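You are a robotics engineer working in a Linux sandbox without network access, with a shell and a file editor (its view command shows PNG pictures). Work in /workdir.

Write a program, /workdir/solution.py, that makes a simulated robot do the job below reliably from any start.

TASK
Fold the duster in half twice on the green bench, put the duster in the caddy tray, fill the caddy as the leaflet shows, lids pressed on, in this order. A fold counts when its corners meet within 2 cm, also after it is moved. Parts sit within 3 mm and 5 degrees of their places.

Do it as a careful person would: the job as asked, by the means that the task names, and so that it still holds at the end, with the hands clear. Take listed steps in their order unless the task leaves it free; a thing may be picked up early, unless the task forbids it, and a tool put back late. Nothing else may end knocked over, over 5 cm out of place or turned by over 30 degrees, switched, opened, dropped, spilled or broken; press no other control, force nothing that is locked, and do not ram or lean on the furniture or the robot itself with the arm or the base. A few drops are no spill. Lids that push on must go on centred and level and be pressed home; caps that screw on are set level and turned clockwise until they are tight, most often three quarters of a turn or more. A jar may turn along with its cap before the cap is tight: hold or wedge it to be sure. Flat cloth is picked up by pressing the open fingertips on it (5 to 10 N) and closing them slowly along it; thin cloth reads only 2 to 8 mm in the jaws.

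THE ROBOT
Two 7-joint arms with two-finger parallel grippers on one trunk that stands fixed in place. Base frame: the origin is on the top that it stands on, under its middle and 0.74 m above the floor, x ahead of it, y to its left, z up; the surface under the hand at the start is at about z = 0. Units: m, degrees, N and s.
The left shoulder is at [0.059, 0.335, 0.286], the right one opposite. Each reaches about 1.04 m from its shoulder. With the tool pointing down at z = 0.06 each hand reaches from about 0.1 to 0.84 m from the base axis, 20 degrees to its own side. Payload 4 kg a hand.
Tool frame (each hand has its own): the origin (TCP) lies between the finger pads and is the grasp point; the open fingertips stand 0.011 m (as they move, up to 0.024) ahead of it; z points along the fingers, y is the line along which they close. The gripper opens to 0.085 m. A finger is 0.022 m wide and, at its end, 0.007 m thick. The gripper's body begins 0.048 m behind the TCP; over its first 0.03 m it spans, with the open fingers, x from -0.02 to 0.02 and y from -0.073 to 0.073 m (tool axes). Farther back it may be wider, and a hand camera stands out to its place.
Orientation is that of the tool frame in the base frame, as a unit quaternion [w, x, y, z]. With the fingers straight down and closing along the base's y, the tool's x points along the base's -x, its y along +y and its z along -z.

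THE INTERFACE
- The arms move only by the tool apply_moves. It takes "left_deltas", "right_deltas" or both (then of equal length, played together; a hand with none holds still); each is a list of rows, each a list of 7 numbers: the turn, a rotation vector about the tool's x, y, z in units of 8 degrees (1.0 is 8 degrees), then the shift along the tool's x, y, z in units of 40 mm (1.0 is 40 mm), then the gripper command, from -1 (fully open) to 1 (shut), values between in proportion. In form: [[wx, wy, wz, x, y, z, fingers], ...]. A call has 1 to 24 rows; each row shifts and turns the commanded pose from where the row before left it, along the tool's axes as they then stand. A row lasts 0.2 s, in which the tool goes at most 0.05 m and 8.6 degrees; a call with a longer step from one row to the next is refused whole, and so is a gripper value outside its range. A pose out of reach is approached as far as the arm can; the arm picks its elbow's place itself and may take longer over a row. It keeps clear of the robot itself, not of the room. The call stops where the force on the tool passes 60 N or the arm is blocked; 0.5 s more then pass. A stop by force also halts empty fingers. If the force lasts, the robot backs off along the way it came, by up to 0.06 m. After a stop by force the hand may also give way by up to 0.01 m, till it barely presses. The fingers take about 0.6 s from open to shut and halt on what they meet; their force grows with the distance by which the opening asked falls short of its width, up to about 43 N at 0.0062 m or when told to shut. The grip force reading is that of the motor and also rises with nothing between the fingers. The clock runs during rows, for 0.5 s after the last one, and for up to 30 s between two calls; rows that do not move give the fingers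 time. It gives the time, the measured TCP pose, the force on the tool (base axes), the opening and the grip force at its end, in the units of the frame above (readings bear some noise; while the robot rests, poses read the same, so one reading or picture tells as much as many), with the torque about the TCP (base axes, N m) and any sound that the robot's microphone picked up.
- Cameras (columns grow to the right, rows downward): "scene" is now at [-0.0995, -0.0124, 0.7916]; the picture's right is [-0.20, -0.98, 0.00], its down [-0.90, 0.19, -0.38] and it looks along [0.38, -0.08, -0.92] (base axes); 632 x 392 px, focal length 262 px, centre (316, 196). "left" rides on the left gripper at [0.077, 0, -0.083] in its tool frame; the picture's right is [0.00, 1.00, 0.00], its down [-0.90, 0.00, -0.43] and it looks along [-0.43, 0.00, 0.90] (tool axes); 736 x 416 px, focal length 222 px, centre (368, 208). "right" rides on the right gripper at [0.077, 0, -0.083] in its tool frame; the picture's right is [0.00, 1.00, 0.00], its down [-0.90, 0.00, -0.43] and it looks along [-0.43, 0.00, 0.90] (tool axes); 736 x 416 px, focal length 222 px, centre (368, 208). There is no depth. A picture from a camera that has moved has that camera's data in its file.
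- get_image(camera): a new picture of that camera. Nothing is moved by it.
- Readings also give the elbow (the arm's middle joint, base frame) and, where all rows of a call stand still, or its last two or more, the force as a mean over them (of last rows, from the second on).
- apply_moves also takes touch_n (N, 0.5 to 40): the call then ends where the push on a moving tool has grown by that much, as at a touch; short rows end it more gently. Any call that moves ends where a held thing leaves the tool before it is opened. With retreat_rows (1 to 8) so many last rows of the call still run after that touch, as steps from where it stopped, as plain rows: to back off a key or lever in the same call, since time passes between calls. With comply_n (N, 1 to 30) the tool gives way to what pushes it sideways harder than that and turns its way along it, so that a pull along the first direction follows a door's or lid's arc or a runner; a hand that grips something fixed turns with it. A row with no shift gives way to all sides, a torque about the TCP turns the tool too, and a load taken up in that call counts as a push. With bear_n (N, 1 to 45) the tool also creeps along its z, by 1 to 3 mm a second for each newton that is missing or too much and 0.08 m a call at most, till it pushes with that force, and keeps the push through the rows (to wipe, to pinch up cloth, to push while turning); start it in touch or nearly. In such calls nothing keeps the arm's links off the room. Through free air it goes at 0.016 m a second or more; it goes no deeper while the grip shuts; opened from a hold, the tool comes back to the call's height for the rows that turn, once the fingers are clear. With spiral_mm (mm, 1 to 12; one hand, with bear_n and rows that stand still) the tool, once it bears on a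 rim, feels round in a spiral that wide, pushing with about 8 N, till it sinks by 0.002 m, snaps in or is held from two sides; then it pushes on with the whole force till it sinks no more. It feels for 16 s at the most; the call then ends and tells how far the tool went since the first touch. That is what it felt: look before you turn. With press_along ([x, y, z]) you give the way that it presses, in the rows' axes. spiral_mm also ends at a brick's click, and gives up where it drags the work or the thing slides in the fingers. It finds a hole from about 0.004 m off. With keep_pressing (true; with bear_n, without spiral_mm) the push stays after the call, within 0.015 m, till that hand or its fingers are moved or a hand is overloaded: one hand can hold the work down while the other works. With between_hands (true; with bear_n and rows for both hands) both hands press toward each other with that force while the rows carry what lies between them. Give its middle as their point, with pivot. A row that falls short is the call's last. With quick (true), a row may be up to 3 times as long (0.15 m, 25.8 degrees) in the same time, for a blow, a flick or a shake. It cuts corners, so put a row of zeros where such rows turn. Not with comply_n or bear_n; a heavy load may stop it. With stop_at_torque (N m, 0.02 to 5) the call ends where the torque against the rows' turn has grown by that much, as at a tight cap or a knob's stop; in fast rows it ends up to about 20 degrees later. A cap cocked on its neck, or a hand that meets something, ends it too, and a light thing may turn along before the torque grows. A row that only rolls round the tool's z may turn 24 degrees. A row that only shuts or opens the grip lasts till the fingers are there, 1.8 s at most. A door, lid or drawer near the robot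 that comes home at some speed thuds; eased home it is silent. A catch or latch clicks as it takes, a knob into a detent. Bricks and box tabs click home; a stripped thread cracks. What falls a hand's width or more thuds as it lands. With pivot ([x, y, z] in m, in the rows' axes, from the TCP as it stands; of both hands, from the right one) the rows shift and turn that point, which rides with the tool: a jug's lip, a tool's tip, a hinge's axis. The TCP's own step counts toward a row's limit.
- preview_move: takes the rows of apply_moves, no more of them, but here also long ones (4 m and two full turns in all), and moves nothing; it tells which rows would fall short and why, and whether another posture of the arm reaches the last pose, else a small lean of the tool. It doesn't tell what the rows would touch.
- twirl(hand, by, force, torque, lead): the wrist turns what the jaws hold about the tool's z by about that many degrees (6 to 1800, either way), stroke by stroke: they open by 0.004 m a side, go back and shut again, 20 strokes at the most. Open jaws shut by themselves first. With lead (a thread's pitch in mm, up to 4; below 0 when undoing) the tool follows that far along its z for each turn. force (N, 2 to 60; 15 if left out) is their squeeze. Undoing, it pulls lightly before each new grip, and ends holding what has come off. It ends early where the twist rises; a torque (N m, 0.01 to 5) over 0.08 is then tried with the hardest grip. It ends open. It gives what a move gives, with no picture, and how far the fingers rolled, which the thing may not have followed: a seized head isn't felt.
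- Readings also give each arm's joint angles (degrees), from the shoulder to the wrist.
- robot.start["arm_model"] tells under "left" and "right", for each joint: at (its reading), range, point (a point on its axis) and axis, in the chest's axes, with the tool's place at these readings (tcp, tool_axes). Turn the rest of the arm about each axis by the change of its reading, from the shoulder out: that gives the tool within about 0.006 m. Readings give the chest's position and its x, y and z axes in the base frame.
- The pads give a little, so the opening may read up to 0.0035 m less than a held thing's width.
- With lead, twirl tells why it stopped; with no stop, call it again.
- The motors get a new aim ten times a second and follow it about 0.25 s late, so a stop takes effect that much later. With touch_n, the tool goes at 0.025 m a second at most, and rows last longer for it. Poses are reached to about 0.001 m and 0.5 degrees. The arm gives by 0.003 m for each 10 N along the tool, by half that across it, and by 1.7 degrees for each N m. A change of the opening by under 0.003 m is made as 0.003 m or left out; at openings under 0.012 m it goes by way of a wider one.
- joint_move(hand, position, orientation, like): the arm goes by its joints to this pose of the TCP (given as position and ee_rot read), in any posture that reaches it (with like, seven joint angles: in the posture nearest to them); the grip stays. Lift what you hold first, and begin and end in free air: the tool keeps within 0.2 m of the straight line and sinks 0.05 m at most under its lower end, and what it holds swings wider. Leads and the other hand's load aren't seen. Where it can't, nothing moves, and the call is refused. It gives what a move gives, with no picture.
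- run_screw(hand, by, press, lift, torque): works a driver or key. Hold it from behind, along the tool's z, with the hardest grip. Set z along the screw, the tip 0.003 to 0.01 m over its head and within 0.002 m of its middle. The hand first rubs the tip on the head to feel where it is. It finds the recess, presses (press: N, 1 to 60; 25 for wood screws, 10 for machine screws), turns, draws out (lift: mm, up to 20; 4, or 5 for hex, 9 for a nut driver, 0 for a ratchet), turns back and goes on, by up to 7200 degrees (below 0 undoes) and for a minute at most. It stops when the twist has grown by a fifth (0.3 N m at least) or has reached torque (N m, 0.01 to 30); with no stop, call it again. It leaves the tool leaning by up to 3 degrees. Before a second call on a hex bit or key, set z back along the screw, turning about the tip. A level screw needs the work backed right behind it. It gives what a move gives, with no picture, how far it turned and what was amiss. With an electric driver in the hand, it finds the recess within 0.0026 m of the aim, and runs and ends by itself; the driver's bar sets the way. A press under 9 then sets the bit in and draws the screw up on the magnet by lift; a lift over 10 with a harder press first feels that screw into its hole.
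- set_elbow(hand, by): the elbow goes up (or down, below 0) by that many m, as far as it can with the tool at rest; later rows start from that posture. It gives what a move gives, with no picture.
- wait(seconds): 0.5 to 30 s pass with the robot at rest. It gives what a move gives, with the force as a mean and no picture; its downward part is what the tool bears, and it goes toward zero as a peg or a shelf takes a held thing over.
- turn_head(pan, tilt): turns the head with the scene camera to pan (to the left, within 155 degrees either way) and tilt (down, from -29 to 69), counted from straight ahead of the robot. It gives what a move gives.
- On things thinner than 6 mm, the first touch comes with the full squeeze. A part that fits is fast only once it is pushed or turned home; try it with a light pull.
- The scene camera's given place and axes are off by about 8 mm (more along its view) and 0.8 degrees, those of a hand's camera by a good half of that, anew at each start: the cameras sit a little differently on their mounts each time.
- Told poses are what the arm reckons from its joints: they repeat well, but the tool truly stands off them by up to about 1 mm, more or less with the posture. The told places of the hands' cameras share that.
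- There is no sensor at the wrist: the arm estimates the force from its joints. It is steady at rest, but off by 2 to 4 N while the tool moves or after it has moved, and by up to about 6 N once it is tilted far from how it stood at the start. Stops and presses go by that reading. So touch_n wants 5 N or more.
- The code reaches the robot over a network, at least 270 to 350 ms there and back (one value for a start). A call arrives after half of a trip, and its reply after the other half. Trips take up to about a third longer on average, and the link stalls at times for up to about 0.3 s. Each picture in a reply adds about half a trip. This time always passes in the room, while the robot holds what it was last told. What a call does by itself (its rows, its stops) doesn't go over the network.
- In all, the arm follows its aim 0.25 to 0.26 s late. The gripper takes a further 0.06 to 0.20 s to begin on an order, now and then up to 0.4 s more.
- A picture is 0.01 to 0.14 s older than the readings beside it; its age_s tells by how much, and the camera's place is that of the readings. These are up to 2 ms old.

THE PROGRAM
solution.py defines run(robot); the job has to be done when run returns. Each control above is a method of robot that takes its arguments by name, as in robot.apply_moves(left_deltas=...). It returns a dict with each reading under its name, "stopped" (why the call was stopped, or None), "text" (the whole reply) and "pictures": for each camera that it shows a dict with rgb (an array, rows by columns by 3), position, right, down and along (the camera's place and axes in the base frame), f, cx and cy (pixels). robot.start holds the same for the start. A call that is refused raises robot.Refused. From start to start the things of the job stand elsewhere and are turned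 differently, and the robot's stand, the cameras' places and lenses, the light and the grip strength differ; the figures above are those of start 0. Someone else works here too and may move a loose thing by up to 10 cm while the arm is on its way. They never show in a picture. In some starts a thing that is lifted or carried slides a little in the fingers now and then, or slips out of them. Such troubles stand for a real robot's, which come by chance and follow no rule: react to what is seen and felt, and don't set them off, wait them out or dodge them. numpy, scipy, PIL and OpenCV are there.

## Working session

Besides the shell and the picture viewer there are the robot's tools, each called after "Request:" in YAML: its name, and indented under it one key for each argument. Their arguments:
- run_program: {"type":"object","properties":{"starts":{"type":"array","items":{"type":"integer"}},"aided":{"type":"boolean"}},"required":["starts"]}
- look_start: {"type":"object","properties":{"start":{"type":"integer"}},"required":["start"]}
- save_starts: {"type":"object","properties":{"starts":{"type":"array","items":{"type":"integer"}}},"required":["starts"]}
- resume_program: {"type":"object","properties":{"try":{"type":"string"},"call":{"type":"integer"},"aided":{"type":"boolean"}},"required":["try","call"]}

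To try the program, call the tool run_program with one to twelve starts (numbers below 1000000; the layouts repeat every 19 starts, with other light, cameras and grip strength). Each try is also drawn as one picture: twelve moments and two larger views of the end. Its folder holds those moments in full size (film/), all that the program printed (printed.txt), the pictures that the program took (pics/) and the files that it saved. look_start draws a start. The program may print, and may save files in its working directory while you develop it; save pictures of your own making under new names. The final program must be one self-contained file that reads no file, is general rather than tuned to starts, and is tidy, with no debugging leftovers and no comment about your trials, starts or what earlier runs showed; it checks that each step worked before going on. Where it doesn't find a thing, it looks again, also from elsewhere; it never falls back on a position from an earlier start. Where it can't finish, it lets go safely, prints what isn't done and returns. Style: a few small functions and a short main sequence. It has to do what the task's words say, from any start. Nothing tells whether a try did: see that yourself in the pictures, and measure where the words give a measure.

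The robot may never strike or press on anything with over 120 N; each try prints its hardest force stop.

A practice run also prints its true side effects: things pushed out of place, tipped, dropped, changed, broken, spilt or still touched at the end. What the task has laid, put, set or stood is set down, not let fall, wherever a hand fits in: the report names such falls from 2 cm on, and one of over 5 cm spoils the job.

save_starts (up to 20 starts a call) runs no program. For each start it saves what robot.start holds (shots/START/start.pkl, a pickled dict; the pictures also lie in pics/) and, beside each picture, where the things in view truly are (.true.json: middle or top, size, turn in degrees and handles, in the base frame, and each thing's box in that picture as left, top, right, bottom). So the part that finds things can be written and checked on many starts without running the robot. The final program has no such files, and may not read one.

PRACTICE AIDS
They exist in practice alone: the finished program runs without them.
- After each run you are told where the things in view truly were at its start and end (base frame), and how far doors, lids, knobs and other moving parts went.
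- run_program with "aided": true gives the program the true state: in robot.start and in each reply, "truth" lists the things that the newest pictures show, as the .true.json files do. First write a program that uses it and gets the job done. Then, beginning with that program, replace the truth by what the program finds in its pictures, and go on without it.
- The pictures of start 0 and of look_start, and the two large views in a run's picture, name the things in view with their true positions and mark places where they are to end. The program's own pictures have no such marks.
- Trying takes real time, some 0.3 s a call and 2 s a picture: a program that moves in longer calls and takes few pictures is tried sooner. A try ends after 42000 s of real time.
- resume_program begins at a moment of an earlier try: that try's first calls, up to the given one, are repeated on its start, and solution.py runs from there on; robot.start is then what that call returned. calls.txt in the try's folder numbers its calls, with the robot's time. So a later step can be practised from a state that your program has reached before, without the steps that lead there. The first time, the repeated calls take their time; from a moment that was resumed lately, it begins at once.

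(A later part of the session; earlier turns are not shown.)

View /workdir/v/a.png

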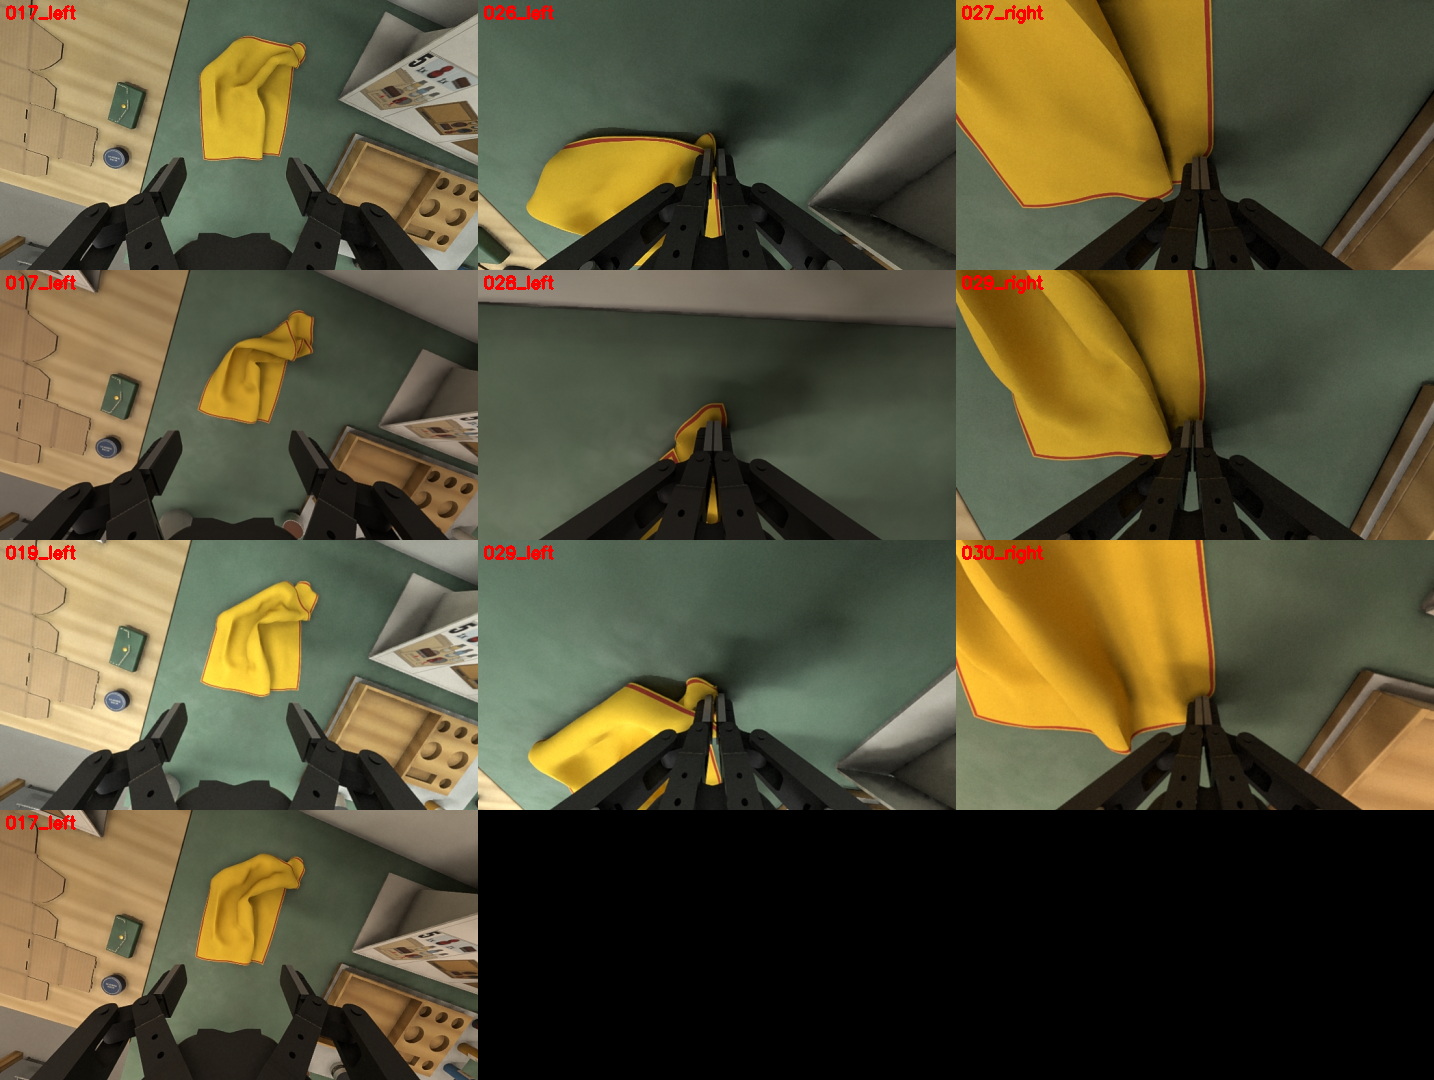

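```bash
cd /workdir; cat runs/009_start5/calls.txt | tail -3; python3 - <<'EOF'
s=open('dev/exp3.py').read()
open('dev/exp_base.py','w').write(s[:s.index('def overview')])
EOF
cat > dev/exp4.py <<'EOF'
def run(robot):
    rig=Rig(Spy(robot)) if 'arm_model' in robot.start else None
    if rig is None:
        st0=pickle.load(open('/workdir/shots/5/start.pkl','rb')); robot.start.update(arm_model=st0['arm_model']); rig=Rig(Spy(robot))
    c=np.array([.415,-.207,.026]); rig.caddy=pose(c)
    C=true_duster(rig,'left'); h='left'
    tests=[(1,'edge',.03,.008,0),(1,'edge',.03,.021,0),(1,'edge',.02,.015,0),(1,'edge',.04,.010,0),
           (2,'edge',.03,.008,3),(2,'edge',.03,.008,-3),(2,'bis',.035,.014,0),(2,'bis',.025,.022,0),
           (0,'edge',.045,.028,0),(0,'anti',.03,.028,0),(0,'edge',.024,.004,0)]
    for k,kind,op,ins,roll in tests:
      try:
        e=unit(level(C[{0:1,1:0,2:1}[k]]-C[k])); m=C.mean(0); d=turn(Z,90)@e; d*=np.sign(d@(m-C[k])); b=unit(e+d)
        p,ax={'edge':(C[k]+e*.012+d*ins,d),'bis':(C[k]+b*ins,b),'anti':(C[k]+b*ins,turn(Z,90)@b)}[kind]
        yaw=near_yaw(bearing(ax)+90,110); R=downward(yaw); R=turn(np.cross(Z,ax),roll)@R
        rig.jaws({h:op}); low=tip(level(p,.003),R)
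        rig.travel(h,shifted(low,Z*.04),low); rig.glide({h:[low]},.08)
        g0=1-2*op/.085; n=max(3,int(op/.004))
        rows=np.c_[np.zeros((n+5,6)),[g0,g0,g0,g0,*np.linspace(g0,1,n),1]]; rig.opening[h]=0
        rig.play({h:rows},bear_n=8); w=rig.width(h); F=rig.force(h); T=rig.state[h+'_ft_torque']
        C1=true_duster(rig,h); t=tips_of(rig)[h]
        try: rig.glide({h:[shifted(rig.tool(h),Z*.025)]},.05)
        except Trouble: pass
        C2=true_duster(rig,h); t2=tips_of(rig)[h]; w2=rig.width(h)
        rig.glide({h:[shifted(rig.tool(h),-Z*(t2[2]-.006)-b*.008)]},.05); t3=tips_of(rig)[h]
        rig.jaws({h:.03},3); rig.glide({h:[shifted(rig.tool(h),Z*.06)]},.08)
        C3=true_duster(rig,h); B=np.array([e,d,Z])*1000
        log('TEST',k,kind,op,ins,roll,'w',w,w2,'Fz',F[2],'start',(B@(C[k]-t)).round(),'pinched',(B@(C1[k]-t)).round(),'lifted',(B@(C2[k]-t2)).round(),'released',(B@(C3[k]-level(t3))).round())
        C=C3
      except Trouble as t: log('TEST',k,kind,op,ins,roll,t)
EOF
dev/build.sh dev/exp_base.py dev/exp4.py
```

```text
25 57.9 s apply_moves
26 62.0 s apply_moves
27 62.3 s get_image
```

Request:
resume_program:
  try: "009_start5"
  call: 27
  aided: true

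```text
start 5: the program ran to its end; ended at 293 s after 122 calls; force stops 0; side effects: none; picture: runs/011_start5/film.png
truly, at the start (base frame, m): duster middle [0.403, 0.285, 0.016], its own corners [[0.307, 0.26, 0.001], [0.335, 0.347, 0.01], [0.473, 0.258, 0.001], [0.415, 0.185, 0.001]], 25% lying open; green bench top [0.375, -0.185, 0.0], turned 90.0 degrees; caddy tray top [0.415, -0.128, 0.018], turned 90.0 degrees; small oil bottle middle [0.269, -0.388, 0.053], turned 101.0 degrees; small cleaner bottle middle [0.571, -0.509, 0.015], turned -112.0 degrees; small cream bottle middle [0.47, -0.549, 0.015], turned -179.0 degrees; polish tin middle [0.208, -0.05, 0.026], turned -23.0 degrees; polish tin middle [0.192, -0.128, 0.021], turned -96.0 degrees; shine brush middle [0.194, -0.45, 0.025], turned 162.0 degrees; polish knob middle [0.315, -0.553, 0.014], turned -170.0 degrees; polish lid middle [0.228, -0.31, 0.017], turned 36.0 degrees; polish lid middle [0.25, -0.231, 0.017], turned 90.0 degrees; caddy leaflet middle [0.666, -0.244, 0.133], turned -91.0 degrees; care caddy middle [0.415, -0.207, 0.026], turned -90.0 degrees; caddy board middle [0.365, -0.255, 0.006], turned -90.0 degrees
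truly, at the end (base frame, m): duster middle [0.417, 0.25, 0.003], its own corners [[0.332, 0.094, 0.012], [0.55, 0.134, 0.001], [0.544, 0.406, 0.009], [0.35, 0.373, 0.02]], 83% lying open; green bench top [0.375, -0.185, 0.0], turned 90.0 degrees; caddy tray top [0.415, -0.128, 0.018], turned 90.0 degrees; small oil bottle middle [0.269, -0.388, 0.053], turned 101.0 degrees; small cleaner bottle middle [0.571, -0.509, 0.015], turned -112.0 degrees; small cream bottle middle [0.47, -0.549, 0.015], turned -179.0 degrees; polish tin middle [0.208, -0.05, 0.026], turned -23.0 degrees; polish tin middle [0.192, -0.128, 0.021], turned -96.0 degrees; shine brush middle [0.194, -0.45, 0.025], turned 162.0 degrees; polish knob middle [0.315, -0.553, 0.014], turned -170.0 degrees; polish lid middle [0.228, -0.31, 0.017], turned 36.0 degrees; polish lid middle [0.25, -0.231, 0.017], turned 90.0 degrees; care caddy middle [0.415, -0.207, 0.026], turned -90.0 degrees; caddy board middle [0.365, -0.255, 0.006], turned -90.0 degrees; caddy leaflet middle [0.666, -0.244, 0.133], turned -91.0 degrees; balm tin middle [0.275, 0.496, 0.008], turned -85.0 degrees
truly, parts that move: brown mailer right inner wall turns from 90 (shut) to 0 (open) degrees: 0 at the start, 0 to 0 on the way, 0 at the end; brown mailer right lid wing turns from 90 (shut) to 0 (open) degrees: 0 at the start, 0 to 0 on the way, 0 at the end; brown mailer right wall top turns from 90 (shut) to 0 (open) degrees: 0 at the start, 0 to 0 on the way, 0 at the end
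```

```bash
cd /workdir; grep TEST runs/011_start5/log.txt | cut -c8-; python3 - <<'EOF'
import glob,cv2,sys; sys.path.insert(0,'dev'); from mont import mont
F=sorted(glob.glob('runs/011_start5/pics/*_left.png')); print(len(F),[f[-12:-9] for f in F])
F=F[-33:]
ims=[cv2.imread(f)[150:330,278:458] for f in F]
mont(ims,'v/a.png',9,0.9)
EOF
```

```text
 TEST 1 edge 0.03 0.008 0 w 0.0 0.0 Fz 9.0 start [-10.0, -8.0, 3.0] pinched [-8.0, -1.0, -0.0] lifted [-13.0, -20.0, -20.0] released [-7.0, -15.0, 2.0]
 TEST 1 edge 0.03 0.021 0 w 0.002 0.002 Fz 8.7 start [-10.0, -20.0, 1.0] pinched [-11.0, -11.0, -0.0] lifted [2.0, -15.0, -15.0] released [-13.0, -25.0, 1.0]
 TEST 1 edge 0.02 0.015 0 w 0.0015 0.0015 Fz 8.1 start [-11.0, -14.0, -0.0] pinched [-13.0, -7.0, -0.0] lifted [14.0, -5.0, -22.0] released [8.0, 1.0, 1.0]
 TEST 1 edge 0.04 0.01 0 w 0.0024 0.0024 Fz 8.3 start [-10.0, -8.0, -1.0] pinched [-12.0, 0.0, -2.0] lifted [-20.0, 2.0, -8.0] released [-14.0, 1.0, 1.0]
 TEST 2 edge 0.03 0.008 3 w 0.0 0.0 Fz 7.7 start [-12.0, -7.0, -0.0] pinched [-11.0, -23.0, -0.0] lifted [-11.0, -25.0, -21.0] released [-6.0, -19.0, 1.0]
 TEST 2 edge 0.03 0.008 -3 w 0.008 0.002 Fz 8.7 start [-11.0, -7.0, -0.0] pinched [-11.0, -3.0, -0.0] lifted [-12.0, -0.0, -3.0] released [-9.0, -11.0, 13.0]
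 TEST 2 bis 0.035 0.014 0 w 0.0048 0.002 Fz 9.3 start [-11.0, -10.0, 12.0] pinched [-3.0, 0.0, -0.0] lifted [-2.0, 1.0, 1.0] released [-12.0, -22.0, 8.0]
 TEST 2 bis 0.025 0.022 0 w 0.0015 0.0013 Fz 7.4 start [-16.0, -14.0, 7.0] pinched [-4.0, -9.0, -1.0] lifted [-12.0, -28.0, -2.0] released [-21.0, -28.0, 8.0]
 TEST 0 edge 0.045 0.028 0 w 0.0036 0.0036 Fz 7.9 start [-13.0, -29.0, 1.0] pinched [4.0, -26.0, 7.0] lifted [6.0, -27.0, -10.0] released [3.0, -41.0, 3.0]
 TEST 0 anti 0.03 0.028 0 w 0.0015 0.0015 Fz 6.8 start [-21.0, -19.0, 2.0] pinched [-24.0, -39.0, 7.0] lifted [-33.0, -40.0, 13.0] released [-27.0, -39.0, 6.0]
 TEST 0 edge 0.024 0.004 0 w 0.0008 0.0008 Fz 7.5 start [-12.0, -4.0, 4.0] pinched [-12.0, 1.0, 11.0] lifted [-12.0, 0.0, 11.0] released [-8.0, -11.0, 12.0]
35 ['037', '038', '045', '047', '052', '058', '061', '066', '072', '074', '079', '085', '087', '092', '098', '100', '105', '112', '114', '119', '125', '127', '131', '137', '139', '144', '150', '152', '156', '162', '164', '169', '175', '177', '181']
```

View /workdir/v/a.png

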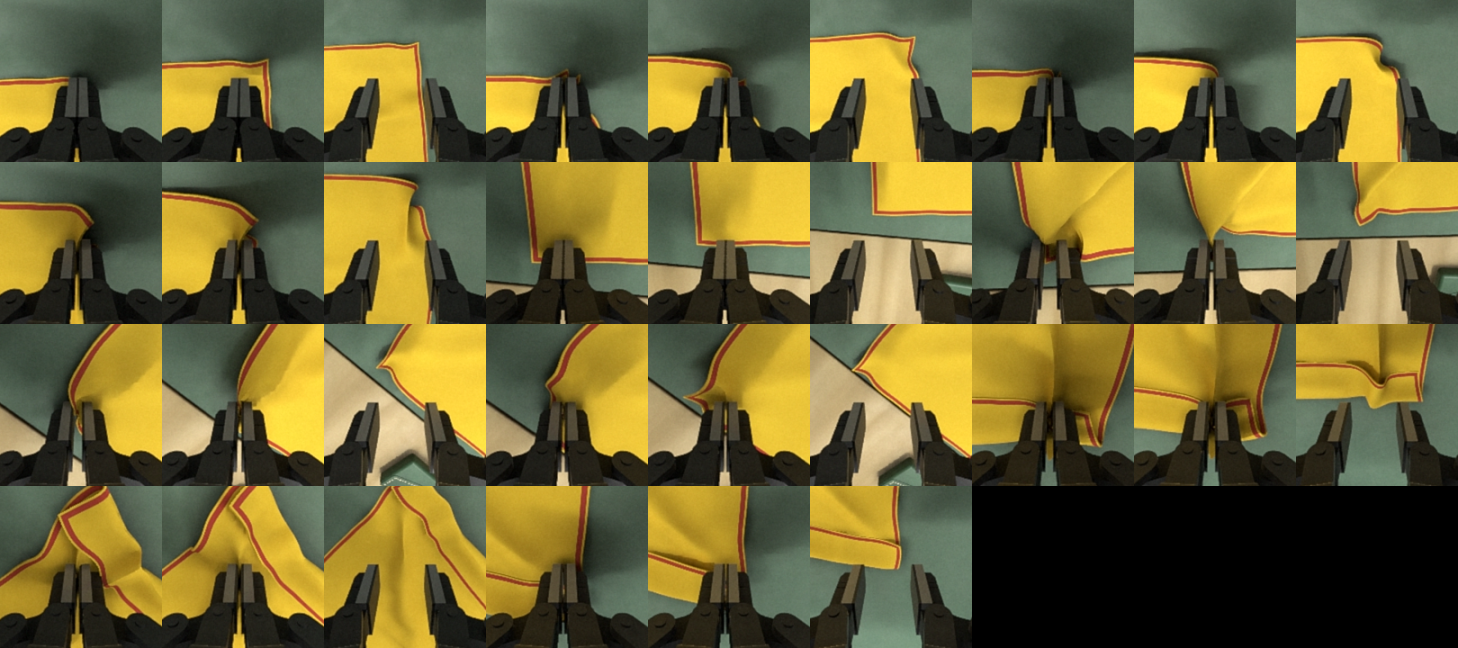

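```bash
cd /workdir; grep TEST runs/011_start5/log.txt | cut -c1-8 | tr '\n' ' '; cat > dev/exp_base.py <<'EOF'
def tip(point,R): return pose(np.array(point)-R[:,2]*.0245,R)
def near_yaw(yaw,ref): return ref+(yaw-ref+90)%180-90
def tips_of(rig,hands=HANDS): return {h:apply(rig.tool(h),(0,0,.0245)) for h in hands}
def tips2(rig): return np.array(list(tips_of(rig).values()))
def st(rig,tips,yaws,leans,square=False):
    F,bad=rig.stance(tips,yaws,leans,square)
    if bad>.008: log('  stance short',bad,{h:np.round(p,3).tolist() for h,p in tips.items()})
    return F
def pinch(rig,points,yaws,leans,opening=.035,bear=8,then=()):
    rig.jaws({h:opening for h in points})
    low=st(rig,{h:level(p,.003) for h,p in points.items()},yaws,leans,True)
    low={h:shifted(f,Z*.011*abs(f[2,0])) for h,f in low.items()}
    F=[st(rig,*w) for w in then]
    rig.line_up({h:[shifted(low[h],Z*.05),low[h],*[f[h] for f in F]] for h in points})
    rig.glide({h:[low[h]] for h in points},.08)
    g0=1-2*opening/.085
    rows=np.c_[np.zeros((13,6)),[g0,g0,g0,g0,*np.linspace(g0,1,8),1]]
    for h in points: rig.opening[h]=0
    rig.play({h:rows for h in points},bear_n=bear)
    log('pinched call',rig.robot.n,[(h,rig.width(h),round(float(angle_between(rig.tool(h)[:3,2],-Z)))) for h in points])
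def carry(rig,ways,speed=.12):
    F=[st(rig,*w) for w in ways]
    rig.glide({h:[f[h] for f in F] for h in F[0]},speed)
def release(rig,hands,w=.03,sweep={}):
    rig.jaws({h:w for h in hands},4)
    rig.glide({h:[shifted(rig.tool(h),sweep.get(h,Z*.01)),shifted(rig.tool(h),Z*.03+sweep.get(h,0)*1.2),shifted(rig.tool(h),Z*.1+sweep.get(h,0))] for h in hands},.07)
def overview(rig,c,tag,p=None):
    rig.jaws({'left':.085})
    rig.travel('right',pose([c[0]-.0,c[1]+.03,.2],downward(-120,0)))
    rig.travel('left',pose([.44,c[1]+.45,.24],downward(200,-15)))
    return true_duster(rig,'left',tag)
def pair(l,r,lean=10,twist=0):
    b=bearing(l-r); return {'left':l,'right':r},{'left':b+180+twist,'right':b+180-twist},{'left':lean,'right':-lean}
STARTS=None
def which(rig):
    import glob
    return min(range(19),key=lambda s:norm(np.subtract(pickle.load(open(f'/workdir/shots/{s}/start.pkl','rb'))['left_position'],rig.robot.start['left_position'])))
def run(robot):
    rig=Rig(Spy(robot)); c=np.array(true_things(rig,'care caddy')[0]['centre']); rig.caddy=pose(c)
    if hasattr(robot,'rig'): robot.rig=rig
    try: cloth(rig,c)
    except Trouble as e: log('TROUBLE',e); print('TROUBLE',e)
EOF
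python3 - <<'EOF'
import pickle
P={s:pickle.load(open(f'/workdir/shots/{s}/start.pkl','rb'))['left_position'] for s in range(19)}
s=open('/workdir/dev/exp_base.py').read()
a=s.index("STARTS=None"); b=s.index("def run(")
s=s[:a]+f"STARTS={P}\ndef which(rig): return min(STARTS,key=lambda s:norm(np.subtract(STARTS[s],rig.robot.start['left_position'])))\n"+s[b:]
open('/workdir/dev/exp_base.py','w').write(s)
EOF
cat > dev/exp5.py <<'EOF'
VAR={0:('bis',.035,.014),1:('edge',.04,.010),5:('bis',.03,.011),9:('edge',.035,.012),2:('bis',.035,.014),3:('edge',.04,.010)}
def cloth(rig,c):
    rig.var=VAR.get(which(rig),VAR[0]); log(rig.var)
    spread(rig,c); fold1(rig,c); fold2(rig,c)
def grips(rig,A,B,side):
    kind,op,ins=rig.var; e=unit(level(A-B)); d=turn(Z,90*side)@e
    if kind=='bis': return np.array([A+unit(d-e)*ins,B+unit(d+e)*ins]),45*side,op,e,d
    return np.array([A-e*.012+d*ins,B+e*.012+d*ins]),0,op,e,d
def spread(rig,c):
    Ym=c[1]+.48
    rig.glide({h:[pose(level(rig.tool(h)[:3,3],.2),downward())] for h in HANDS})
    C=true_duster(rig); m=np.array(true_things(rig,'duster')[0]['centre'])
    b=unit(level(m-C[3])); yaw=near_yaw(bearing(b)-90,215)
    pinch(rig,{'left':C[3]+b*.014},{'left':yaw},{'left':0},.035)
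    carry(rig,[({'left':p},{'left':yaw},{'left':0}) for p in (level(C[3],.03),np.array([.56,c[1]+.35,.05]),np.array([.62,c[1]+.35,.02]))])
    release(rig,['left'])
    C=overview(rig,c,'pulled')
    e=unit(level(C[1]-C[0])); b=bearing(e); d=unit(level(C[3]-C[0])); e1=turn(Z,90)@d
    half=.135
    def both(x,y,z,b,lean,half=half,tw=0): return pair(np.array([x,y,z])+half*heading(b),np.array([x,y,z])-half*heading(b),lean,tw)
    m=(C[0]+C[1])/2; h0=norm(level(C[0]-C[1]))/2-.012
    up=[both(m[0],m[1],.04,b,10,h0,-35),both(.47,Ym-.02,.17,(b+95)/2,25,(h0+half)/2,-15),both(.56,Ym,.33,95,35),both(.62,Ym+.013,.32,95,35)]
    down=[both(x,Ym+(x-.47)*.087,z,95,l,half,tw) for x,z,l,tw in ((.62,.28,35,0),(.59,.24,35,0),(.47,.11,25,-15),(.33,.01,10,-45))]
    pinch(rig,*pair(C[1]+unit(d-e1)*.015,C[0]+unit(d+e1)*.015,5,-45),then=up+down)
    true_duster(rig,'left','pinched'); look(rig,'right')
    carry(rig,up)
    true_duster(rig,'scene','hang')
    carry(rig,down)
    true_duster(rig,'left','laid'); look(rig,'right')
    release(rig,HANDS,.03,{'left':heading(140)*.03,'right':heading(230)*.03})
def report(rig,tag,C,idx,e,d):
    B=np.array([e,d,Z])*1000; log('  REL',tag,*[(B@(C[i]-t)).round() for i,t in zip(idx,tips2(rig))])
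def fold1(rig,c):
    C=overview(rig,c,'flat')
    if true_things(rig,'duster')[0]['lies_open']<.85: raise Trouble('not flat')
    o=np.argsort(C[:,1]); rt=sorted(o[:2],key=lambda i:-C[i,0]); lf=sorted(o[2:],key=lambda i:-C[i,0])
    P,tw,op,e,d=grips(rig,*C[rt],1)
    pinch(rig,*pair(*P,5,tw),op,then=[pair(*(P+Z*.15),5),pair(*(P+d*.16+Z*.01),5,-tw)])
    C=true_duster(rig,'left','pinched'); look(rig,'right'); report(rig,'pinched',C,rt,e,d)
    P=tips2(rig)
    carry(rig,[pair(*(P*[1,1,0]+d*a+Z*z),5,tw*t) for a,z,t in ((0,.02,1),(-.01,.08,.5),(-.01,.15,0))],.08)
    C=true_duster(rig,'left','raised'); look(rig,'right'); P=tips2(rig); report(rig,'raised',C,rt,e,d)
    e=unit(level(C[lf[0]]-C[lf[1]])); d=turn(Z,90)@e
    Q=np.array([C[lf[0]]-e*.012-d*.022,C[lf[1]]+e*.012-d*.022])
    carry(rig,[pair(*((P+(Q-P)*a)*[1,1,0]+Z*z),5,-tw*a) for a,z in ((.3,.125),(.6,.085),(.85,.04),(1,.008))],.06)
    C=true_duster(rig,'left','over'); look(rig,'right'); report(rig,'over',C,rt,e,d); T=tips2(rig)
    k=tw/45
    release(rig,HANDS,.025,{'left':unit(d+e*k)*.035,'right':unit(d-e*k)*.035})
    rig.pairs=rt,lf; rig.T=T,e,d
def fold2(rig,c):
    C=overview(rig,c,'fold1'); rt,lf=rig.pairs; T,e,d=rig.T; B=np.array([e,d,Z])*1000
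    log('  REL released',*((C[rt]-T*[1,1,0])@B.T).round(),'GAPS',*((C[rt]-C[lf])@B.T).round())
    d=unit(level(C[lf[0]]-C[lf[1]])); e=turn(Z,90)@d
    B,A=(C[rt]+C[lf])/2
    P,tw,op,e,d=grips(rig,A,A-e*.145,-1)
    pinch(rig,*pair(*P,15,tw),op,then=[pair(*(P+d*.14+Z*.1),15),pair(*(P+d*.265+Z*.015),15,-tw)])
    C=true_duster(rig,'left','pinched2'); look(rig,'right')
    P=tips2(rig); Q=np.array([B-e*.012-d*.022,B-e*.133-d*.022])
    carry(rig,[pair(*((P+(Q-P)*a)*[1,1,0]+Z*z),15,tw*(1-2*a)) for a,z in ((.03,.02),(.25,.08),(.5,.105),(.75,.08),(.92,.04),(1,.014))],.08)
    true_duster(rig,'left','over2'); look(rig,'right'); log('tips',*tips2(rig))
    k=-tw/45
    release(rig,HANDS,.025,{'left':unit(d+e*k)*.035,'right':unit(d-e*k)*.035})
    C=overview(rig,c,'fold2'); log('GAP',norm(C[:,None]-C).max())
EOF
sed -e "s#'/workdir/dev/exp3.py'#'/workdir/dev/exp_base.py','/workdir/dev/exp5.py'#" -e "s#\[\[.39,c\[1\]+.36,0\],\[0,0,0\]#[[.39,c[1]+.34,0],[.34,c[1]+.51,0]#" dev/t_exp3.py > dev/t_exp5.py; python3 dev/t_exp5.py 0 1 5 9| grep -v 'REL\|tips\|GAP'; rm -f calls.pkl
```

```text
[  241]  [  283]  [  322]  [  370]  [  409]  [  506]  [  570]  [  620]  [  693]  [  742]  [  805]  start 0 [ 0.415 -0.107  0.026]
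[    0] ('bis', 0.035, 0.014)
[    0] pinched call 5 [('left', np.float64(0.0), 0)]
[    1] TROUBLE the arms cannot work together there
TROUBLE the arms cannot work together there
  t 34.716419806126126 12
start 1 [ 0.365 -0.157  0.026]
[    0] ('edge', 0.04, 0.01)
[    0] pinched call 5 [('left', np.float64(0.0), 0)]
[    1] TROUBLE the arms cannot work together there
TROUBLE the arms cannot work together there
  t 33.47769736198576 12
start 5 [ 0.415 -0.207  0.026]
[    0] ('bis', 0.03, 0.011)
[    0] pinched call 5 [('left', np.float64(0.0), 0)]
[    1] TROUBLE the arms cannot work together there
TROUBLE the arms cannot work together there
  t 36.37185832378868 13
start 9 [ 0.365 -0.157  0.026]
[    0] ('edge', 0.035, 0.012)
[    0] pinched call 5 [('left', np.float64(0.0), 0)]
[    1] TROUBLE the arms cannot work together there
TROUBLE the arms cannot work together there
  t 35.06678810046759 12
```

```bash
cd /workdir; cat >> dev/why.py <<'EOF'
def why_trace(rig,h,rows,alone):
    arm=rig.arms[h]; q=arm.postures(rows[0])
    if not len(q): return log('  ',h,'no IK at start')
    alive=np.ones(len(q),bool)
    for k,f in enumerate(rows):
        m,reached=arm.solve(f,q,6); cl=rig.clearance(h,m,alone); sl=arm.slack(m); jump=np.abs(m-q).max(1)
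        ok=alive&reached&(cl>-.002)&(sl>0)&(jump<.45)
        if not ok.any():
            i=np.flatnonzero(alive)[np.argmax(np.minimum(cl,sl/300)[alive])]; c,r=rig.body(h,m[i][None]); room=room_distance(c[0],rig.caddy[:3,3])-r
            return log('  ',h,'dies at row',k,'of',len(rows),f[:3,3],'alive',alive.sum(),'reached',reached[i],'clear',cl[i],'room',room.min(),int(room.argmin()),'slack',sl[i],'jump',jump[i],np.degrees(m[i]).round())
        alive,q=ok,m
    log('  ',h,'ok',alive.sum())
_pp=Rig.paired_postures
def _ppw(self,paths):
    r=_pp(self,paths)
    if not r:
        for h,rows in zip(HANDS,rough_rows(*(paths[h] for h in HANDS))): why_trace(self,h,rows,True)
    return r
Rig.paired_postures=_ppw
EOF
python3 dev/t_exp5.py 0 1 5 | grep -v 'REL\|tips\|GAP\|^TROU'; rm -f calls.pkl
```

```text
start 0 [ 0.415 -0.107  0.026]
[    0] ('bis', 0.035, 0.014)
[    0] pinched call 5 [('left', np.float64(0.0), 0)]
[    1]    left dies at row 22 of 33 [0.5451, 0.5258, 0.2265] alive 23 reached True clear -0.0057 room -0.0057 33 slack 25.0705 jump 0.1063 [-59.0, 55.0, -60.0, 63.0, 19.0, 87.0, -81.0]
[    1]    right ok 36
[    1] TROUBLE the arms cannot work together there
  t 34.716419806126126 12
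start 1 [ 0.365 -0.157  0.026]
[    0] ('edge', 0.04, 0.01)
[    0] pinched call 5 [('left', np.float64(0.0), 0)]
[    1]    left dies at row 22 of 33 [0.5456, 0.4756, 0.2271] alive 30 reached True clear -0.0052 room -0.0052 33 slack 30.6882 jump 0.1016 [-57.0, 51.0, -60.0, 71.0, 17.0, 81.0, -86.0]
[    1]    right ok 36
[    1] TROUBLE the arms cannot work together there
  t 33.47769736198576 12
start 5 [ 0.415 -0.207  0.026]
[    0] ('bis', 0.03, 0.011)
[    0] pinched call 5 [('left', np.float64(0.0), 0)]
[    1]    left dies at row 22 of 33 [0.5458, 0.4258, 0.2273] alive 29 reached True clear -0.0058 room -0.0058 33 slack 35.5376 jump 0.0953 [-55.0, 49.0, -61.0, 76.0, 16.0, 76.0, -90.0]
[    1]    right ok 36
[    1] TROUBLE the arms cannot work together there
  t 36.37185832378868 13
```

```bash
cd /workdir; sed -i "s/{'left':lean,'right':-lean}/{'left':min(lean,15),'right':-lean}/" dev/exp_base.py; python3 dev/t_exp5.py 0 1 5 9| grep -v 'REL\|tips\|GAP\|^TROU'; rm -f calls.pkl
```

```text
start 0 [ 0.415 -0.107  0.026]
[    0] ('bis', 0.035, 0.014)
[    0] pinched call 5 [('left', np.float64(0.0), 0)]
[    1] pinched call 16 [('left', np.float64(0.0), 5), ('right', np.float64(0.0), 5)]
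[    1] pinched call 30 [('left', np.float64(0.0), 5), ('right', np.float64(0.0), 4)]
   !! call 34 left clear -0.005 slack 41.2 reached True [-23.  51. -34.  69.  30.  71.  28.] [0.632 0.409 0.132]
   !! call 34 right clear -0.005 slack 17.3 reached True [ 69.  63.  -4.  35.   1.  70. -21.] [0.305 0.377 0.132]
   !! call 35 left clear -0.004 slack 41.2 reached True [-23.  51. -34.  69.  30.  71.  28.] [0.632 0.409 0.132]
[    2] pinched call 42 [('left', np.float64(0.0), 15), ('right', np.float64(0.0), 15)]
   !! call 46 right clear -0.004 slack 22.4 reached True [ 48.  62.  11.  40. -15.  54.  12.] [0.628 0.241 0.136]
  t 147.29298999078617 49
start 1 [ 0.365 -0.157  0.026]
[    0] ('edge', 0.04, 0.01)
[    0] pinched call 5 [('left', np.float64(0.0), 0)]
[    1] pinched call 16 [('left', np.float64(0.0), 5), ('right', np.float64(0.0), 5)]
[    1] pinched call 32 [('left', np.float64(0.0), 5), ('right', np.float64(0.0), 5)]
[    2] pinched call 44 [('left', np.float64(0.0), 21), ('right', np.float64(0.0), 15)]
  t 152.5992612946263 52
start 5 [ 0.415 -0.207  0.026]
[    0] ('bis', 0.03, 0.011)
[    0] pinched call 5 [('left', np.float64(0.0), 0)]
[    1] pinched call 17 [('left', np.float64(0.0), 5), ('right', np.float64(0.0), 5)]
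[    2] pinched call 31 [('left', np.float64(0.0), 5), ('right', np.float64(0.0), 5)]
[    2] pinched call 43 [('left', np.float64(0.0), 15), ('right', np.float64(0.0), 15)]
  t 149.12978865770862 50
start 9 [ 0.365 -0.157  0.026]
[    0] ('edge', 0.035, 0.012)
[    0] pinched call 5 [('left', np.float64(0.0), 0)]
[    1] pinched call 16 [('left', np.float64(0.0), 5), ('right', np.float64(0.0), 5)]
[    2] pinched call 32 [('left', np.float64(0.0), 5), ('right', np.float64(0.0), 5)]
   !! call 36 left clear -0.004 slack 48.8 reached True [-18.  45. -25.  77.  18.  63. -14.] [0.606 0.368 0.132]
   !! call 36 right clear -0.004 slack -0.5 reached True [ 71.  70.  23.  17. -22.  91. -59.] [0.329 0.343 0.132]
   !! call 37 left clear -0.004 slack 48.8 reached True [-18.  45. -25.  77.  18.  63. -14.] [0.606 0.368 0.132]
[    2] pinched call 44 [('left', np.float64(0.0), 20), ('right', np.float64(0.0), 15)]
  t 153.57019962055142 52
```

```bash
cd /workdir; sed -i "s/shifted(rig.tool(h),Z\*.1+sweep.get(h,0))/shifted(rig.tool(h),Z*.06+sweep.get(h,0))/" dev/exp_base.py; dev/build.sh dev/why.py dev/exp_base.py dev/exp5.py
```

```text
(no output)
```

Request:
run_program:
  starts: [0,1,5,9,2,3]
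  aided: true

```text
start 0: the program ran to its end; ended at 89 s after 33 calls; force stops 0; side effects: none; picture: runs/012_start0/film.png
truly, at the start (base frame, m): duster middle [0.365, 0.42, 0.017], its own corners [[0.29, 0.347, 0.012], [0.268, 0.432, 0.014], [0.429, 0.43, 0.001], [0.409, 0.327, 0.001]], 25% lying open; green bench top [0.375, -0.085, 0.0], turned 90.0 degrees; caddy tray top [0.415, -0.028, 0.018], turned 90.0 degrees; small oil bottle middle [0.147, -0.386, 0.015], turned -90.0 degrees; small cleaner bottle middle [0.269, -0.431, 0.015], turned 180.0 degrees; small cream bottle middle [0.278, -0.203, 0.053], turned 119.0 degrees; polish tin middle [0.195, 0.052, 0.022], turned -177.0 degrees; polish tin middle [0.272, -0.048, 0.026], turned 83.0 degrees; shine brush middle [0.187, -0.301, 0.023], turned 127.0 degrees; polish knob middle [0.357, -0.447, 0.014], turned -37.0 degrees; polish lid middle [0.466, -0.357, 0.017], turned 21.0 degrees; polish lid middle [0.201, -0.122, 0.016], turned -10.0 degrees; care caddy middle [0.415, -0.107, 0.026], turned -90.0 degrees; caddy board middle [0.365, -0.155, 0.006], turned -90.0 degrees; caddy leaflet middle [0.664, -0.065, 0.133], turned -93.0 degrees
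truly, at the end (base frame, m): duster middle [0.489, 0.486, 0.013], its own corners [[0.518, 0.513, 0.001], [0.31, 0.502, 0.001], [0.511, 0.563, 0.001], [0.555, 0.405, 0.009]], 49% lying open; green bench top [0.375, -0.085, 0.0], turned 90.0 degrees; caddy tray top [0.415, -0.028, 0.018], turned 90.0 degrees; small oil bottle middle [0.147, -0.386, 0.015], turned -90.0 degrees; small cleaner bottle middle [0.269, -0.431, 0.015], turned 180.0 degrees; small cream bottle middle [0.278, -0.203, 0.053], turned 119.0 degrees; polish tin middle [0.195, 0.052, 0.022], turned -177.0 degrees; polish tin middle [0.272, -0.048, 0.026], turned 83.0 degrees; shine brush middle [0.187, -0.301, 0.023], turned 127.0 degrees; polish knob middle [0.357, -0.447, 0.014], turned -37.0 degrees; polish lid middle [0.466, -0.357, 0.017], turned 21.0 degrees; polish lid middle [0.201, -0.122, 0.016], turned -10.0 degrees; care caddy middle [0.415, -0.107, 0.026], turned -90.0 degrees; caddy board middle [0.365, -0.155, 0.006], turned -90.0 degrees; caddy leaflet middle [0.664, -0.065, 0.133], turned -93.0 degrees; leather coin purse middle [0.405, 0.596, 0.008], turned -4.0 degrees
truly, parts that move: brown mailer right inner wall turns from 90 (shut) to 0 (open) degrees: 0 at the start, 0 to 0 on the way, 0 at the end; brown mailer right wall top turns from 90 (shut) to 0 (open) degrees: 0 at the start, 0 to 0 on the way, 0 at the end; brown mailer right outer wall turns from 90 (shut) to 0 (open) degrees: -0 at the start, -0 to -0 on the way, -0 at the end
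TROUBLE not flat

start 1: the program ran to its end; ended at 189 s after 70 calls; force stops 0; side effects: none; picture: runs/012_start1/film.png
truly, at the start (base frame, m): duster middle [0.391, 0.361, 0.022], its own corners [[0.322, 0.299, 0.005], [0.308, 0.387, 0.001], [0.439, 0.337, 0.025], [0.438, 0.268, 0.001]], 20% lying open; green bench top [0.325, -0.135, 0.0], turned 90.0 degrees; caddy tray top [0.365, -0.078, 0.018], turned 90.0 degrees; small oil bottle middle [0.414, -0.489, 0.015], turned 2.0 degrees; small cleaner bottle middle [0.264, -0.383, 0.053], turned -104.0 degrees; small cream bottle middle [0.31, -0.395, 0.053], turned -90.0 degrees; polish tin middle [0.184, 0.043, 0.021], turned -31.0 degrees; polish tin middle [0.175, -0.051, 0.026], turned -46.0 degrees; shine brush middle [0.185, -0.407, 0.028], turned -102.0 degrees; polish knob middle [0.26, -0.432, 0.035], turned 76.0 degrees; polish lid middle [0.192, -0.315, 0.017], turned -172.0 degrees; polish lid middle [0.178, -0.169, 0.017], turned -65.0 degrees; caddy leaflet middle [0.593, -0.259, 0.133], turned -90.0 degrees; care caddy middle [0.365, -0.157, 0.026], turned -90.0 degrees; caddy board middle [0.315, -0.205, 0.006], turned -90.0 degrees
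truly, at the end (base frame, m): duster middle [0.535, 0.325, 0.005], its own corners [[0.609, 0.407, 0.01], [0.595, 0.38, 0.02], [0.581, 0.403, 0.001], [0.578, 0.405, 0.001]], 28% lying open; green bench top [0.325, -0.135, 0.0], turned 90.0 degrees; caddy tray top [0.365, -0.078, 0.018], turned 90.0 degrees; small oil bottle middle [0.414, -0.489, 0.015], turned 2.0 degrees; small cleaner bottle middle [0.264, -0.383, 0.053], turned -104.0 degrees; small cream bottle middle [0.31, -0.395, 0.053], turned -90.0 degrees; polish tin middle [0.184, 0.043, 0.021], turned -31.0 degrees; polish tin middle [0.175, -0.051, 0.026], turned -46.0 degrees; shine brush middle [0.185, -0.407, 0.028], turned -102.0 degrees; polish knob middle [0.26, -0.432, 0.035], turned 76.0 degrees; polish lid middle [0.192, -0.315, 0.017], turned -172.0 degrees; polish lid middle [0.178, -0.169, 0.017], turned -65.0 degrees; care caddy middle [0.365, -0.157, 0.026], turned -90.0 degrees; caddy board middle [0.315, -0.205, 0.006], turned -90.0 degrees; caddy leaflet middle [0.593, -0.259, 0.133], turned -90.0 degrees; leather coin purse middle [0.355, 0.546, 0.008], turned -4.0 degrees
truly, parts that move: brown mailer right inner wall turns from 90 (shut) to 0 (open) degrees: 0 at the start, 0 to 0 on the way, 0 at the end; brown mailer right wall top turns from 90 (shut) to 0 (open) degrees: 0 at the start, 0 to 0 on the way, 0 at the end; brown mailer right outer wall turns from 90 (shut) to 0 (open) degrees: -0 at the start, -0 to -0 on the way, -0 at the end; brown mailer right lid wing turns from 90 (shut) to 0 (open) degrees: 0 at the start, 0 to 0 on the way, 0 at the end

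start 5: the program ran to its end; ended at 202 s after 70 calls; force stops 0; side effects: none; picture: runs/012_start5/film.png
truly, at the start (base frame, m): duster middle [0.403, 0.285, 0.016], its own corners [[0.307, 0.26, 0.001], [0.335, 0.347, 0.01], [0.473, 0.258, 0.001], [0.415, 0.185, 0.001]], 25% lying open; green bench top [0.375, -0.185, 0.0], turned 90.0 degrees; caddy tray top [0.415, -0.128, 0.018], turned 90.0 degrees; small oil bottle middle [0.269, -0.388, 0.053], turned 101.0 degrees; small cleaner bottle middle [0.571, -0.509, 0.015], turned -112.0 degrees; small cream bottle middle [0.47, -0.549, 0.015], turned -179.0 degrees; polish tin middle [0.208, -0.05, 0.026], turned -23.0 degrees; polish tin middle [0.192, -0.128, 0.021], turned -96.0 degrees; shine brush middle [0.194, -0.45, 0.025], turned 162.0 degrees; polish knob middle [0.315, -0.553, 0.014], turned -170.0 degrees; polish lid middle [0.228, -0.31, 0.017], turned 36.0 degrees; polish lid middle [0.25, -0.231, 0.017], turned 90.0 degrees; caddy leaflet middle [0.666, -0.244, 0.133], turned -91.0 degrees; care caddy middle [0.415, -0.207, 0.026], turned -90.0 degrees; caddy board middle [0.365, -0.255, 0.006], turned -90.0 degrees
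truly, at the end (base frame, m): duster middle [0.502, 0.248, 0.007], its own corners [[0.574, 0.333, 0.007], [0.432, 0.206, 0.011], [0.571, 0.317, 0.001], [0.561, 0.329, 0.001]], 27% lying open; green bench top [0.375, -0.185, 0.0], turned 90.0 degrees; caddy tray top [0.415, -0.128, 0.018], turned 90.0 degrees; small oil bottle middle [0.269, -0.388, 0.053], turned 101.0 degrees; small cleaner bottle middle [0.571, -0.509, 0.015], turned -112.0 degrees; small cream bottle middle [0.47, -0.549, 0.015], turned -179.0 degrees; polish tin middle [0.208, -0.05, 0.026], turned -23.0 degrees; polish tin middle [0.192, -0.128, 0.021], turned -96.0 degrees; shine brush middle [0.194, -0.45, 0.025], turned 162.0 degrees; polish knob middle [0.315, -0.553, 0.014], turned -170.0 degrees; polish lid middle [0.228, -0.31, 0.017], turned 36.0 degrees; polish lid middle [0.25, -0.231, 0.017], turned 90.0 degrees; care caddy middle [0.415, -0.207, 0.026], turned -90.0 degrees; caddy board middle [0.365, -0.255, 0.006], turned -90.0 degrees; caddy leaflet middle [0.666, -0.244, 0.133], turned -91.0 degrees; leather coin purse middle [0.405, 0.496, 0.008], turned -4.0 degrees
truly, parts that move: brown mailer right inner wall turns from 90 (shut) to 0 (open) degrees: 0 at the start, 0 to 0 on the way, 0 at the end; brown mailer right wall top turns from 90 (shut) to 0 (open) degrees: 0 at the start, 0 to 0 on the way, 0 at the end; brown mailer right outer wall turns from 90 (shut) to 0 (open) degrees: -0 at the start, -0 to -0 on the way, -0 at the end; brown mailer right back ear turns from 90 (shut) to 0 (open) degrees: 0 at the start, 0 to 0 on the way, 0 at the end; brown mailer right lid wing turns from 90 (shut) to 0 (open) degrees: 0 at the start, 0 to 0 on the way, 0 at the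 end

start 9: the program ran to its end; ended at 70 s after 21 calls; force stops 0; side effects: duster is still touched; picture: runs/012_start9/film.png
truly, at the start (base frame, m): duster middle [0.386, 0.369, 0.02], its own corners [[0.314, 0.285, 0.023], [0.292, 0.362, 0.003], [0.452, 0.376, 0.001], [0.446, 0.29, 0.001]], 22% lying open; green bench top [0.325, -0.135, 0.0], turned 90.0 degrees; caddy tray top [0.365, -0.078, 0.018], turned 90.0 degrees; small oil bottle middle [0.375, -0.395, 0.053], turned -90.0 degrees; small cleaner bottle middle [0.304, -0.398, 0.053], turned 67.0 degrees; small cream bottle middle [0.253, -0.502, 0.015], turned 0.0 degrees; polish tin middle [0.163, 0.011, 0.026], turned -155.0 degrees; polish tin middle [0.192, -0.105, 0.026], turned 150.0 degrees; shine brush middle [0.139, -0.432, 0.024], turned -153.0 degrees; polish knob middle [0.451, -0.387, 0.035], turned 124.0 degrees; polish lid middle [0.2, -0.267, 0.017], turned 90.0 degrees; polish lid middle [0.2, -0.181, 0.017], turned 90.0 degrees; care caddy middle [0.365, -0.157, 0.026], turned -90.0 degrees; caddy board middle [0.315, -0.205, 0.006], turned -90.0 degrees; caddy leaflet middle [0.613, -0.191, 0.133], turned -88.0 degrees
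truly, at the end (base frame, m): duster middle [0.558, 0.447, 0.14], its own corners [[0.635, 0.31, 0.129], [0.563, 0.465, 0.321], [0.608, 0.518, 0.061], [0.536, 0.504, 0.001]], 14% lying open; green bench top [0.325, -0.135, 0.0], turned 90.0 degrees; caddy tray top [0.365, -0.078, 0.018], turned 90.0 degrees; small oil bottle middle [0.375, -0.395, 0.053], turned -90.0 degrees; small cleaner bottle middle [0.304, -0.398, 0.053], turned 67.0 degrees; small cream bottle middle [0.253, -0.502, 0.015], turned 0.0 degrees; polish tin middle [0.163, 0.011, 0.026], turned -155.0 degrees; polish tin middle [0.192, -0.105, 0.026], turned 150.0 degrees; polish knob middle [0.451, -0.387, 0.035], turned 124.0 degrees; polish lid middle [0.2, -0.267, 0.017], turned 90.0 degrees; polish lid middle [0.2, -0.181, 0.017], turned 90.0 degrees; leather coin purse middle [0.355, 0.546, 0.008], turned -4.0 degrees; caddy leaflet middle [0.613, -0.191, 0.133], turned -88.0 degrees
truly, parts that move: brown mailer right inner wall turns from 90 (shut) to 0 (open) degrees: 0 at the start, 0 to 0 on the way, 0 at the end; brown mailer right wall top turns from 90 (shut) to 0 (open) degrees: 0 at the start, 0 to 0 on the way, 0 at the end; brown mailer right outer wall turns from 90 (shut) to 0 (open) degrees: -0 at the start, -0 to -0 on the way, -0 at the end; brown mailer right front ear turns from 90 (shut) to 0 (open) degrees: -0 at the start, -0 to -0 on the way, -0 at the end
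TROUBLE stopped in row 22 (right hand): the held thing left the tool; the commanded pose is now the measured one

start 2: the program ran to its end; ended at 85 s after 33 calls; force stops 0; side effects: none; picture: runs/012_start2/film.png
truly, at the start (base frame, m): duster middle [0.385, 0.302, 0.017], its own corners [[0.294, 0.245, 0.001], [0.292, 0.323, 0.018], [0.478, 0.327, 0.001], [0.452, 0.223, 0.001]], 25% lying open; green bench top [0.375, -0.185, 0.0], turned 90.0 degrees; caddy tray top [0.415, -0.128, 0.018], turned 90.0 degrees; small oil bottle middle [0.335, -0.545, 0.015], turned -1.0 degrees; small cleaner bottle middle [0.305, -0.423, 0.053], turned 77.0 degrees; small cream bottle middle [0.383, -0.432, 0.053], turned -52.0 degrees; polish tin middle [0.213, -0.021, 0.026], turned -177.0 degrees; polish tin middle [0.192, -0.111, 0.021], turned 115.0 degrees; shine brush middle [0.234, -0.507, 0.023], turned 149.0 degrees; polish knob middle [0.413, -0.547, 0.014], turned -157.0 degrees; polish lid middle [0.26, -0.311, 0.017], turned -22.0 degrees; polish lid middle [0.225, -0.192, 0.017], turned -95.0 degrees; care caddy middle [0.415, -0.207, 0.026], turned -90.0 degrees; caddy board middle [0.365, -0.255, 0.006], turned -90.0 degrees; caddy leaflet middle [0.648, -0.245, 0.133], turned -89.0 degrees
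truly, at the end (base frame, m): duster middle [0.485, 0.379, 0.016], its own corners [[0.524, 0.431, 0.001], [0.305, 0.407, 0.001], [0.556, 0.471, 0.001], [0.595, 0.301, 0.001]], 44% lying open; green bench top [0.375, -0.185, 0.0], turned 90.0 degrees; caddy tray top [0.415, -0.128, 0.018], turned 90.0 degrees; small oil bottle middle [0.335, -0.545, 0.015], turned -1.0 degrees; small cleaner bottle middle [0.305, -0.423, 0.053], turned 77.0 degrees; small cream bottle middle [0.383, -0.432, 0.053], turned -52.0 degrees; polish tin middle [0.213, -0.021, 0.026], turned -177.0 degrees; polish tin middle [0.192, -0.111, 0.021], turned 115.0 degrees; shine brush middle [0.234, -0.507, 0.023], turned 149.0 degrees; polish knob middle [0.413, -0.547, 0.014], turned -157.0 degrees; polish lid middle [0.26, -0.311, 0.017], turned -22.0 degrees; polish lid middle [0.225, -0.192, 0.017], turned -95.0 degrees; care caddy middle [0.415, -0.207, 0.026], turned -90.0 degrees; caddy board middle [0.365, -0.255, 0.006], turned -90.0 degrees; caddy leaflet middle [0.648, -0.245, 0.133], turned -89.0 degrees; leather coin purse middle [0.405, 0.496, 0.008], turned -4.0 degrees
truly, parts that move: brown mailer right inner wall turns from 90 (shut) to 0 (open) degrees: 0 at the start, 0 to 0 on the way, 0 at the end; brown mailer right wall top turns from 90 (shut) to 0 (open) degrees: 0 at the start, 0 to 0 on the way, 0 at the end; brown mailer right outer wall turns from 90 (shut) to 0 (open) degrees: -0 at the start, -0 to -0 on the way, -0 at the end; brown mailer right front ear turns from 90 (shut) to 0 (open) degrees: -0 at the start, -0 to -0 on the way, -0 at the end
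TROUBLE not flat

start 3: the program ran to its end; ended at 88 s after 34 calls; force stops 0; side effects: none; picture: runs/012_start3/film.png
truly, at the start (base frame, m): duster middle [0.337, 0.361, 0.019], its own corners [[0.265, 0.293, 0.001], [0.25, 0.381, 0.011], [0.421, 0.375, 0.001], [0.403, 0.288, 0.001]], 23% lying open; green bench top [0.325, -0.135, 0.0], turned 90.0 degrees; caddy tray top [0.365, -0.078, 0.018], turned 90.0 degrees; small oil bottle middle [0.47, -0.489, 0.015], turned 2.0 degrees; small cleaner bottle middle [0.212, -0.481, 0.015], turned 0.0 degrees; small cream bottle middle [0.443, -0.368, 0.053], turned 72.0 degrees; polish tin middle [0.2, -0.01, 0.026], turned -90.0 degrees; polish tin middle [0.171, -0.096, 0.026], turned 12.0 degrees; shine brush middle [0.178, -0.351, 0.028], turned -77.0 degrees; polish knob middle [0.381, -0.396, 0.035], turned -117.0 degrees; polish lid middle [0.2, -0.267, 0.017], turned 90.0 degrees; polish lid middle [0.166, -0.17, 0.017], turned 173.0 degrees; care caddy middle [0.365, -0.157, 0.026], turned -90.0 degrees; caddy board middle [0.315, -0.205, 0.006], turned -90.0 degrees; caddy leaflet middle [0.616, -0.127, 0.133], turned -89.0 degrees
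truly, at the end (base frame, m): duster middle [0.428, 0.304, 0.004], its own corners [[0.295, 0.166, 0.001], [0.295, 0.44, 0.022], [0.575, 0.445, 0.008], [0.552, 0.151, 0.001]], 89% lying open; green bench top [0.325, -0.135, 0.0], turned 90.0 degrees; caddy tray top [0.365, -0.078, 0.018], turned 90.0 degrees; small oil bottle middle [0.47, -0.489, 0.015], turned 2.0 degrees; small cleaner bottle middle [0.212, -0.481, 0.015], turned 0.0 degrees; small cream bottle middle [0.443, -0.368, 0.053], turned 72.0 degrees; polish tin middle [0.2, -0.01, 0.026], turned -90.0 degrees; polish tin middle [0.171, -0.096, 0.026], turned 12.0 degrees; shine brush middle [0.178, -0.351, 0.028], turned -77.0 degrees; polish knob middle [0.381, -0.396, 0.035], turned -117.0 degrees; polish lid middle [0.2, -0.267, 0.017], turned 90.0 degrees; polish lid middle [0.166, -0.17, 0.017], turned 173.0 degrees; care caddy middle [0.365, -0.157, 0.026], turned -90.0 degrees; caddy board middle [0.315, -0.205, 0.006], turned -90.0 degrees; caddy leaflet middle [0.616, -0.127, 0.133], turned -89.0 degrees; leather coin purse middle [0.355, 0.546, 0.008], turned -4.0 degrees
truly, parts that move: brown mailer right inner wall turns from 90 (shut) to 0 (open) degrees: 0 at the start, 0 to 0 on the way, 0 at the end; brown mailer right wall top turns from 90 (shut) to 0 (open) degrees: 0 at the start, 0 to 0 on the way, 0 at the end; brown mailer right outer wall turns from 90 (shut) to 0 (open) degrees: -0 at the start, -0 to -0 on the way, -0 at the end; brown mailer right front ear turns from 90 (shut) to 0 (open) degrees: -0 at the start, -0 to -0 on the way, -0 at the end
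TROUBLE the arms cannot work together there
```

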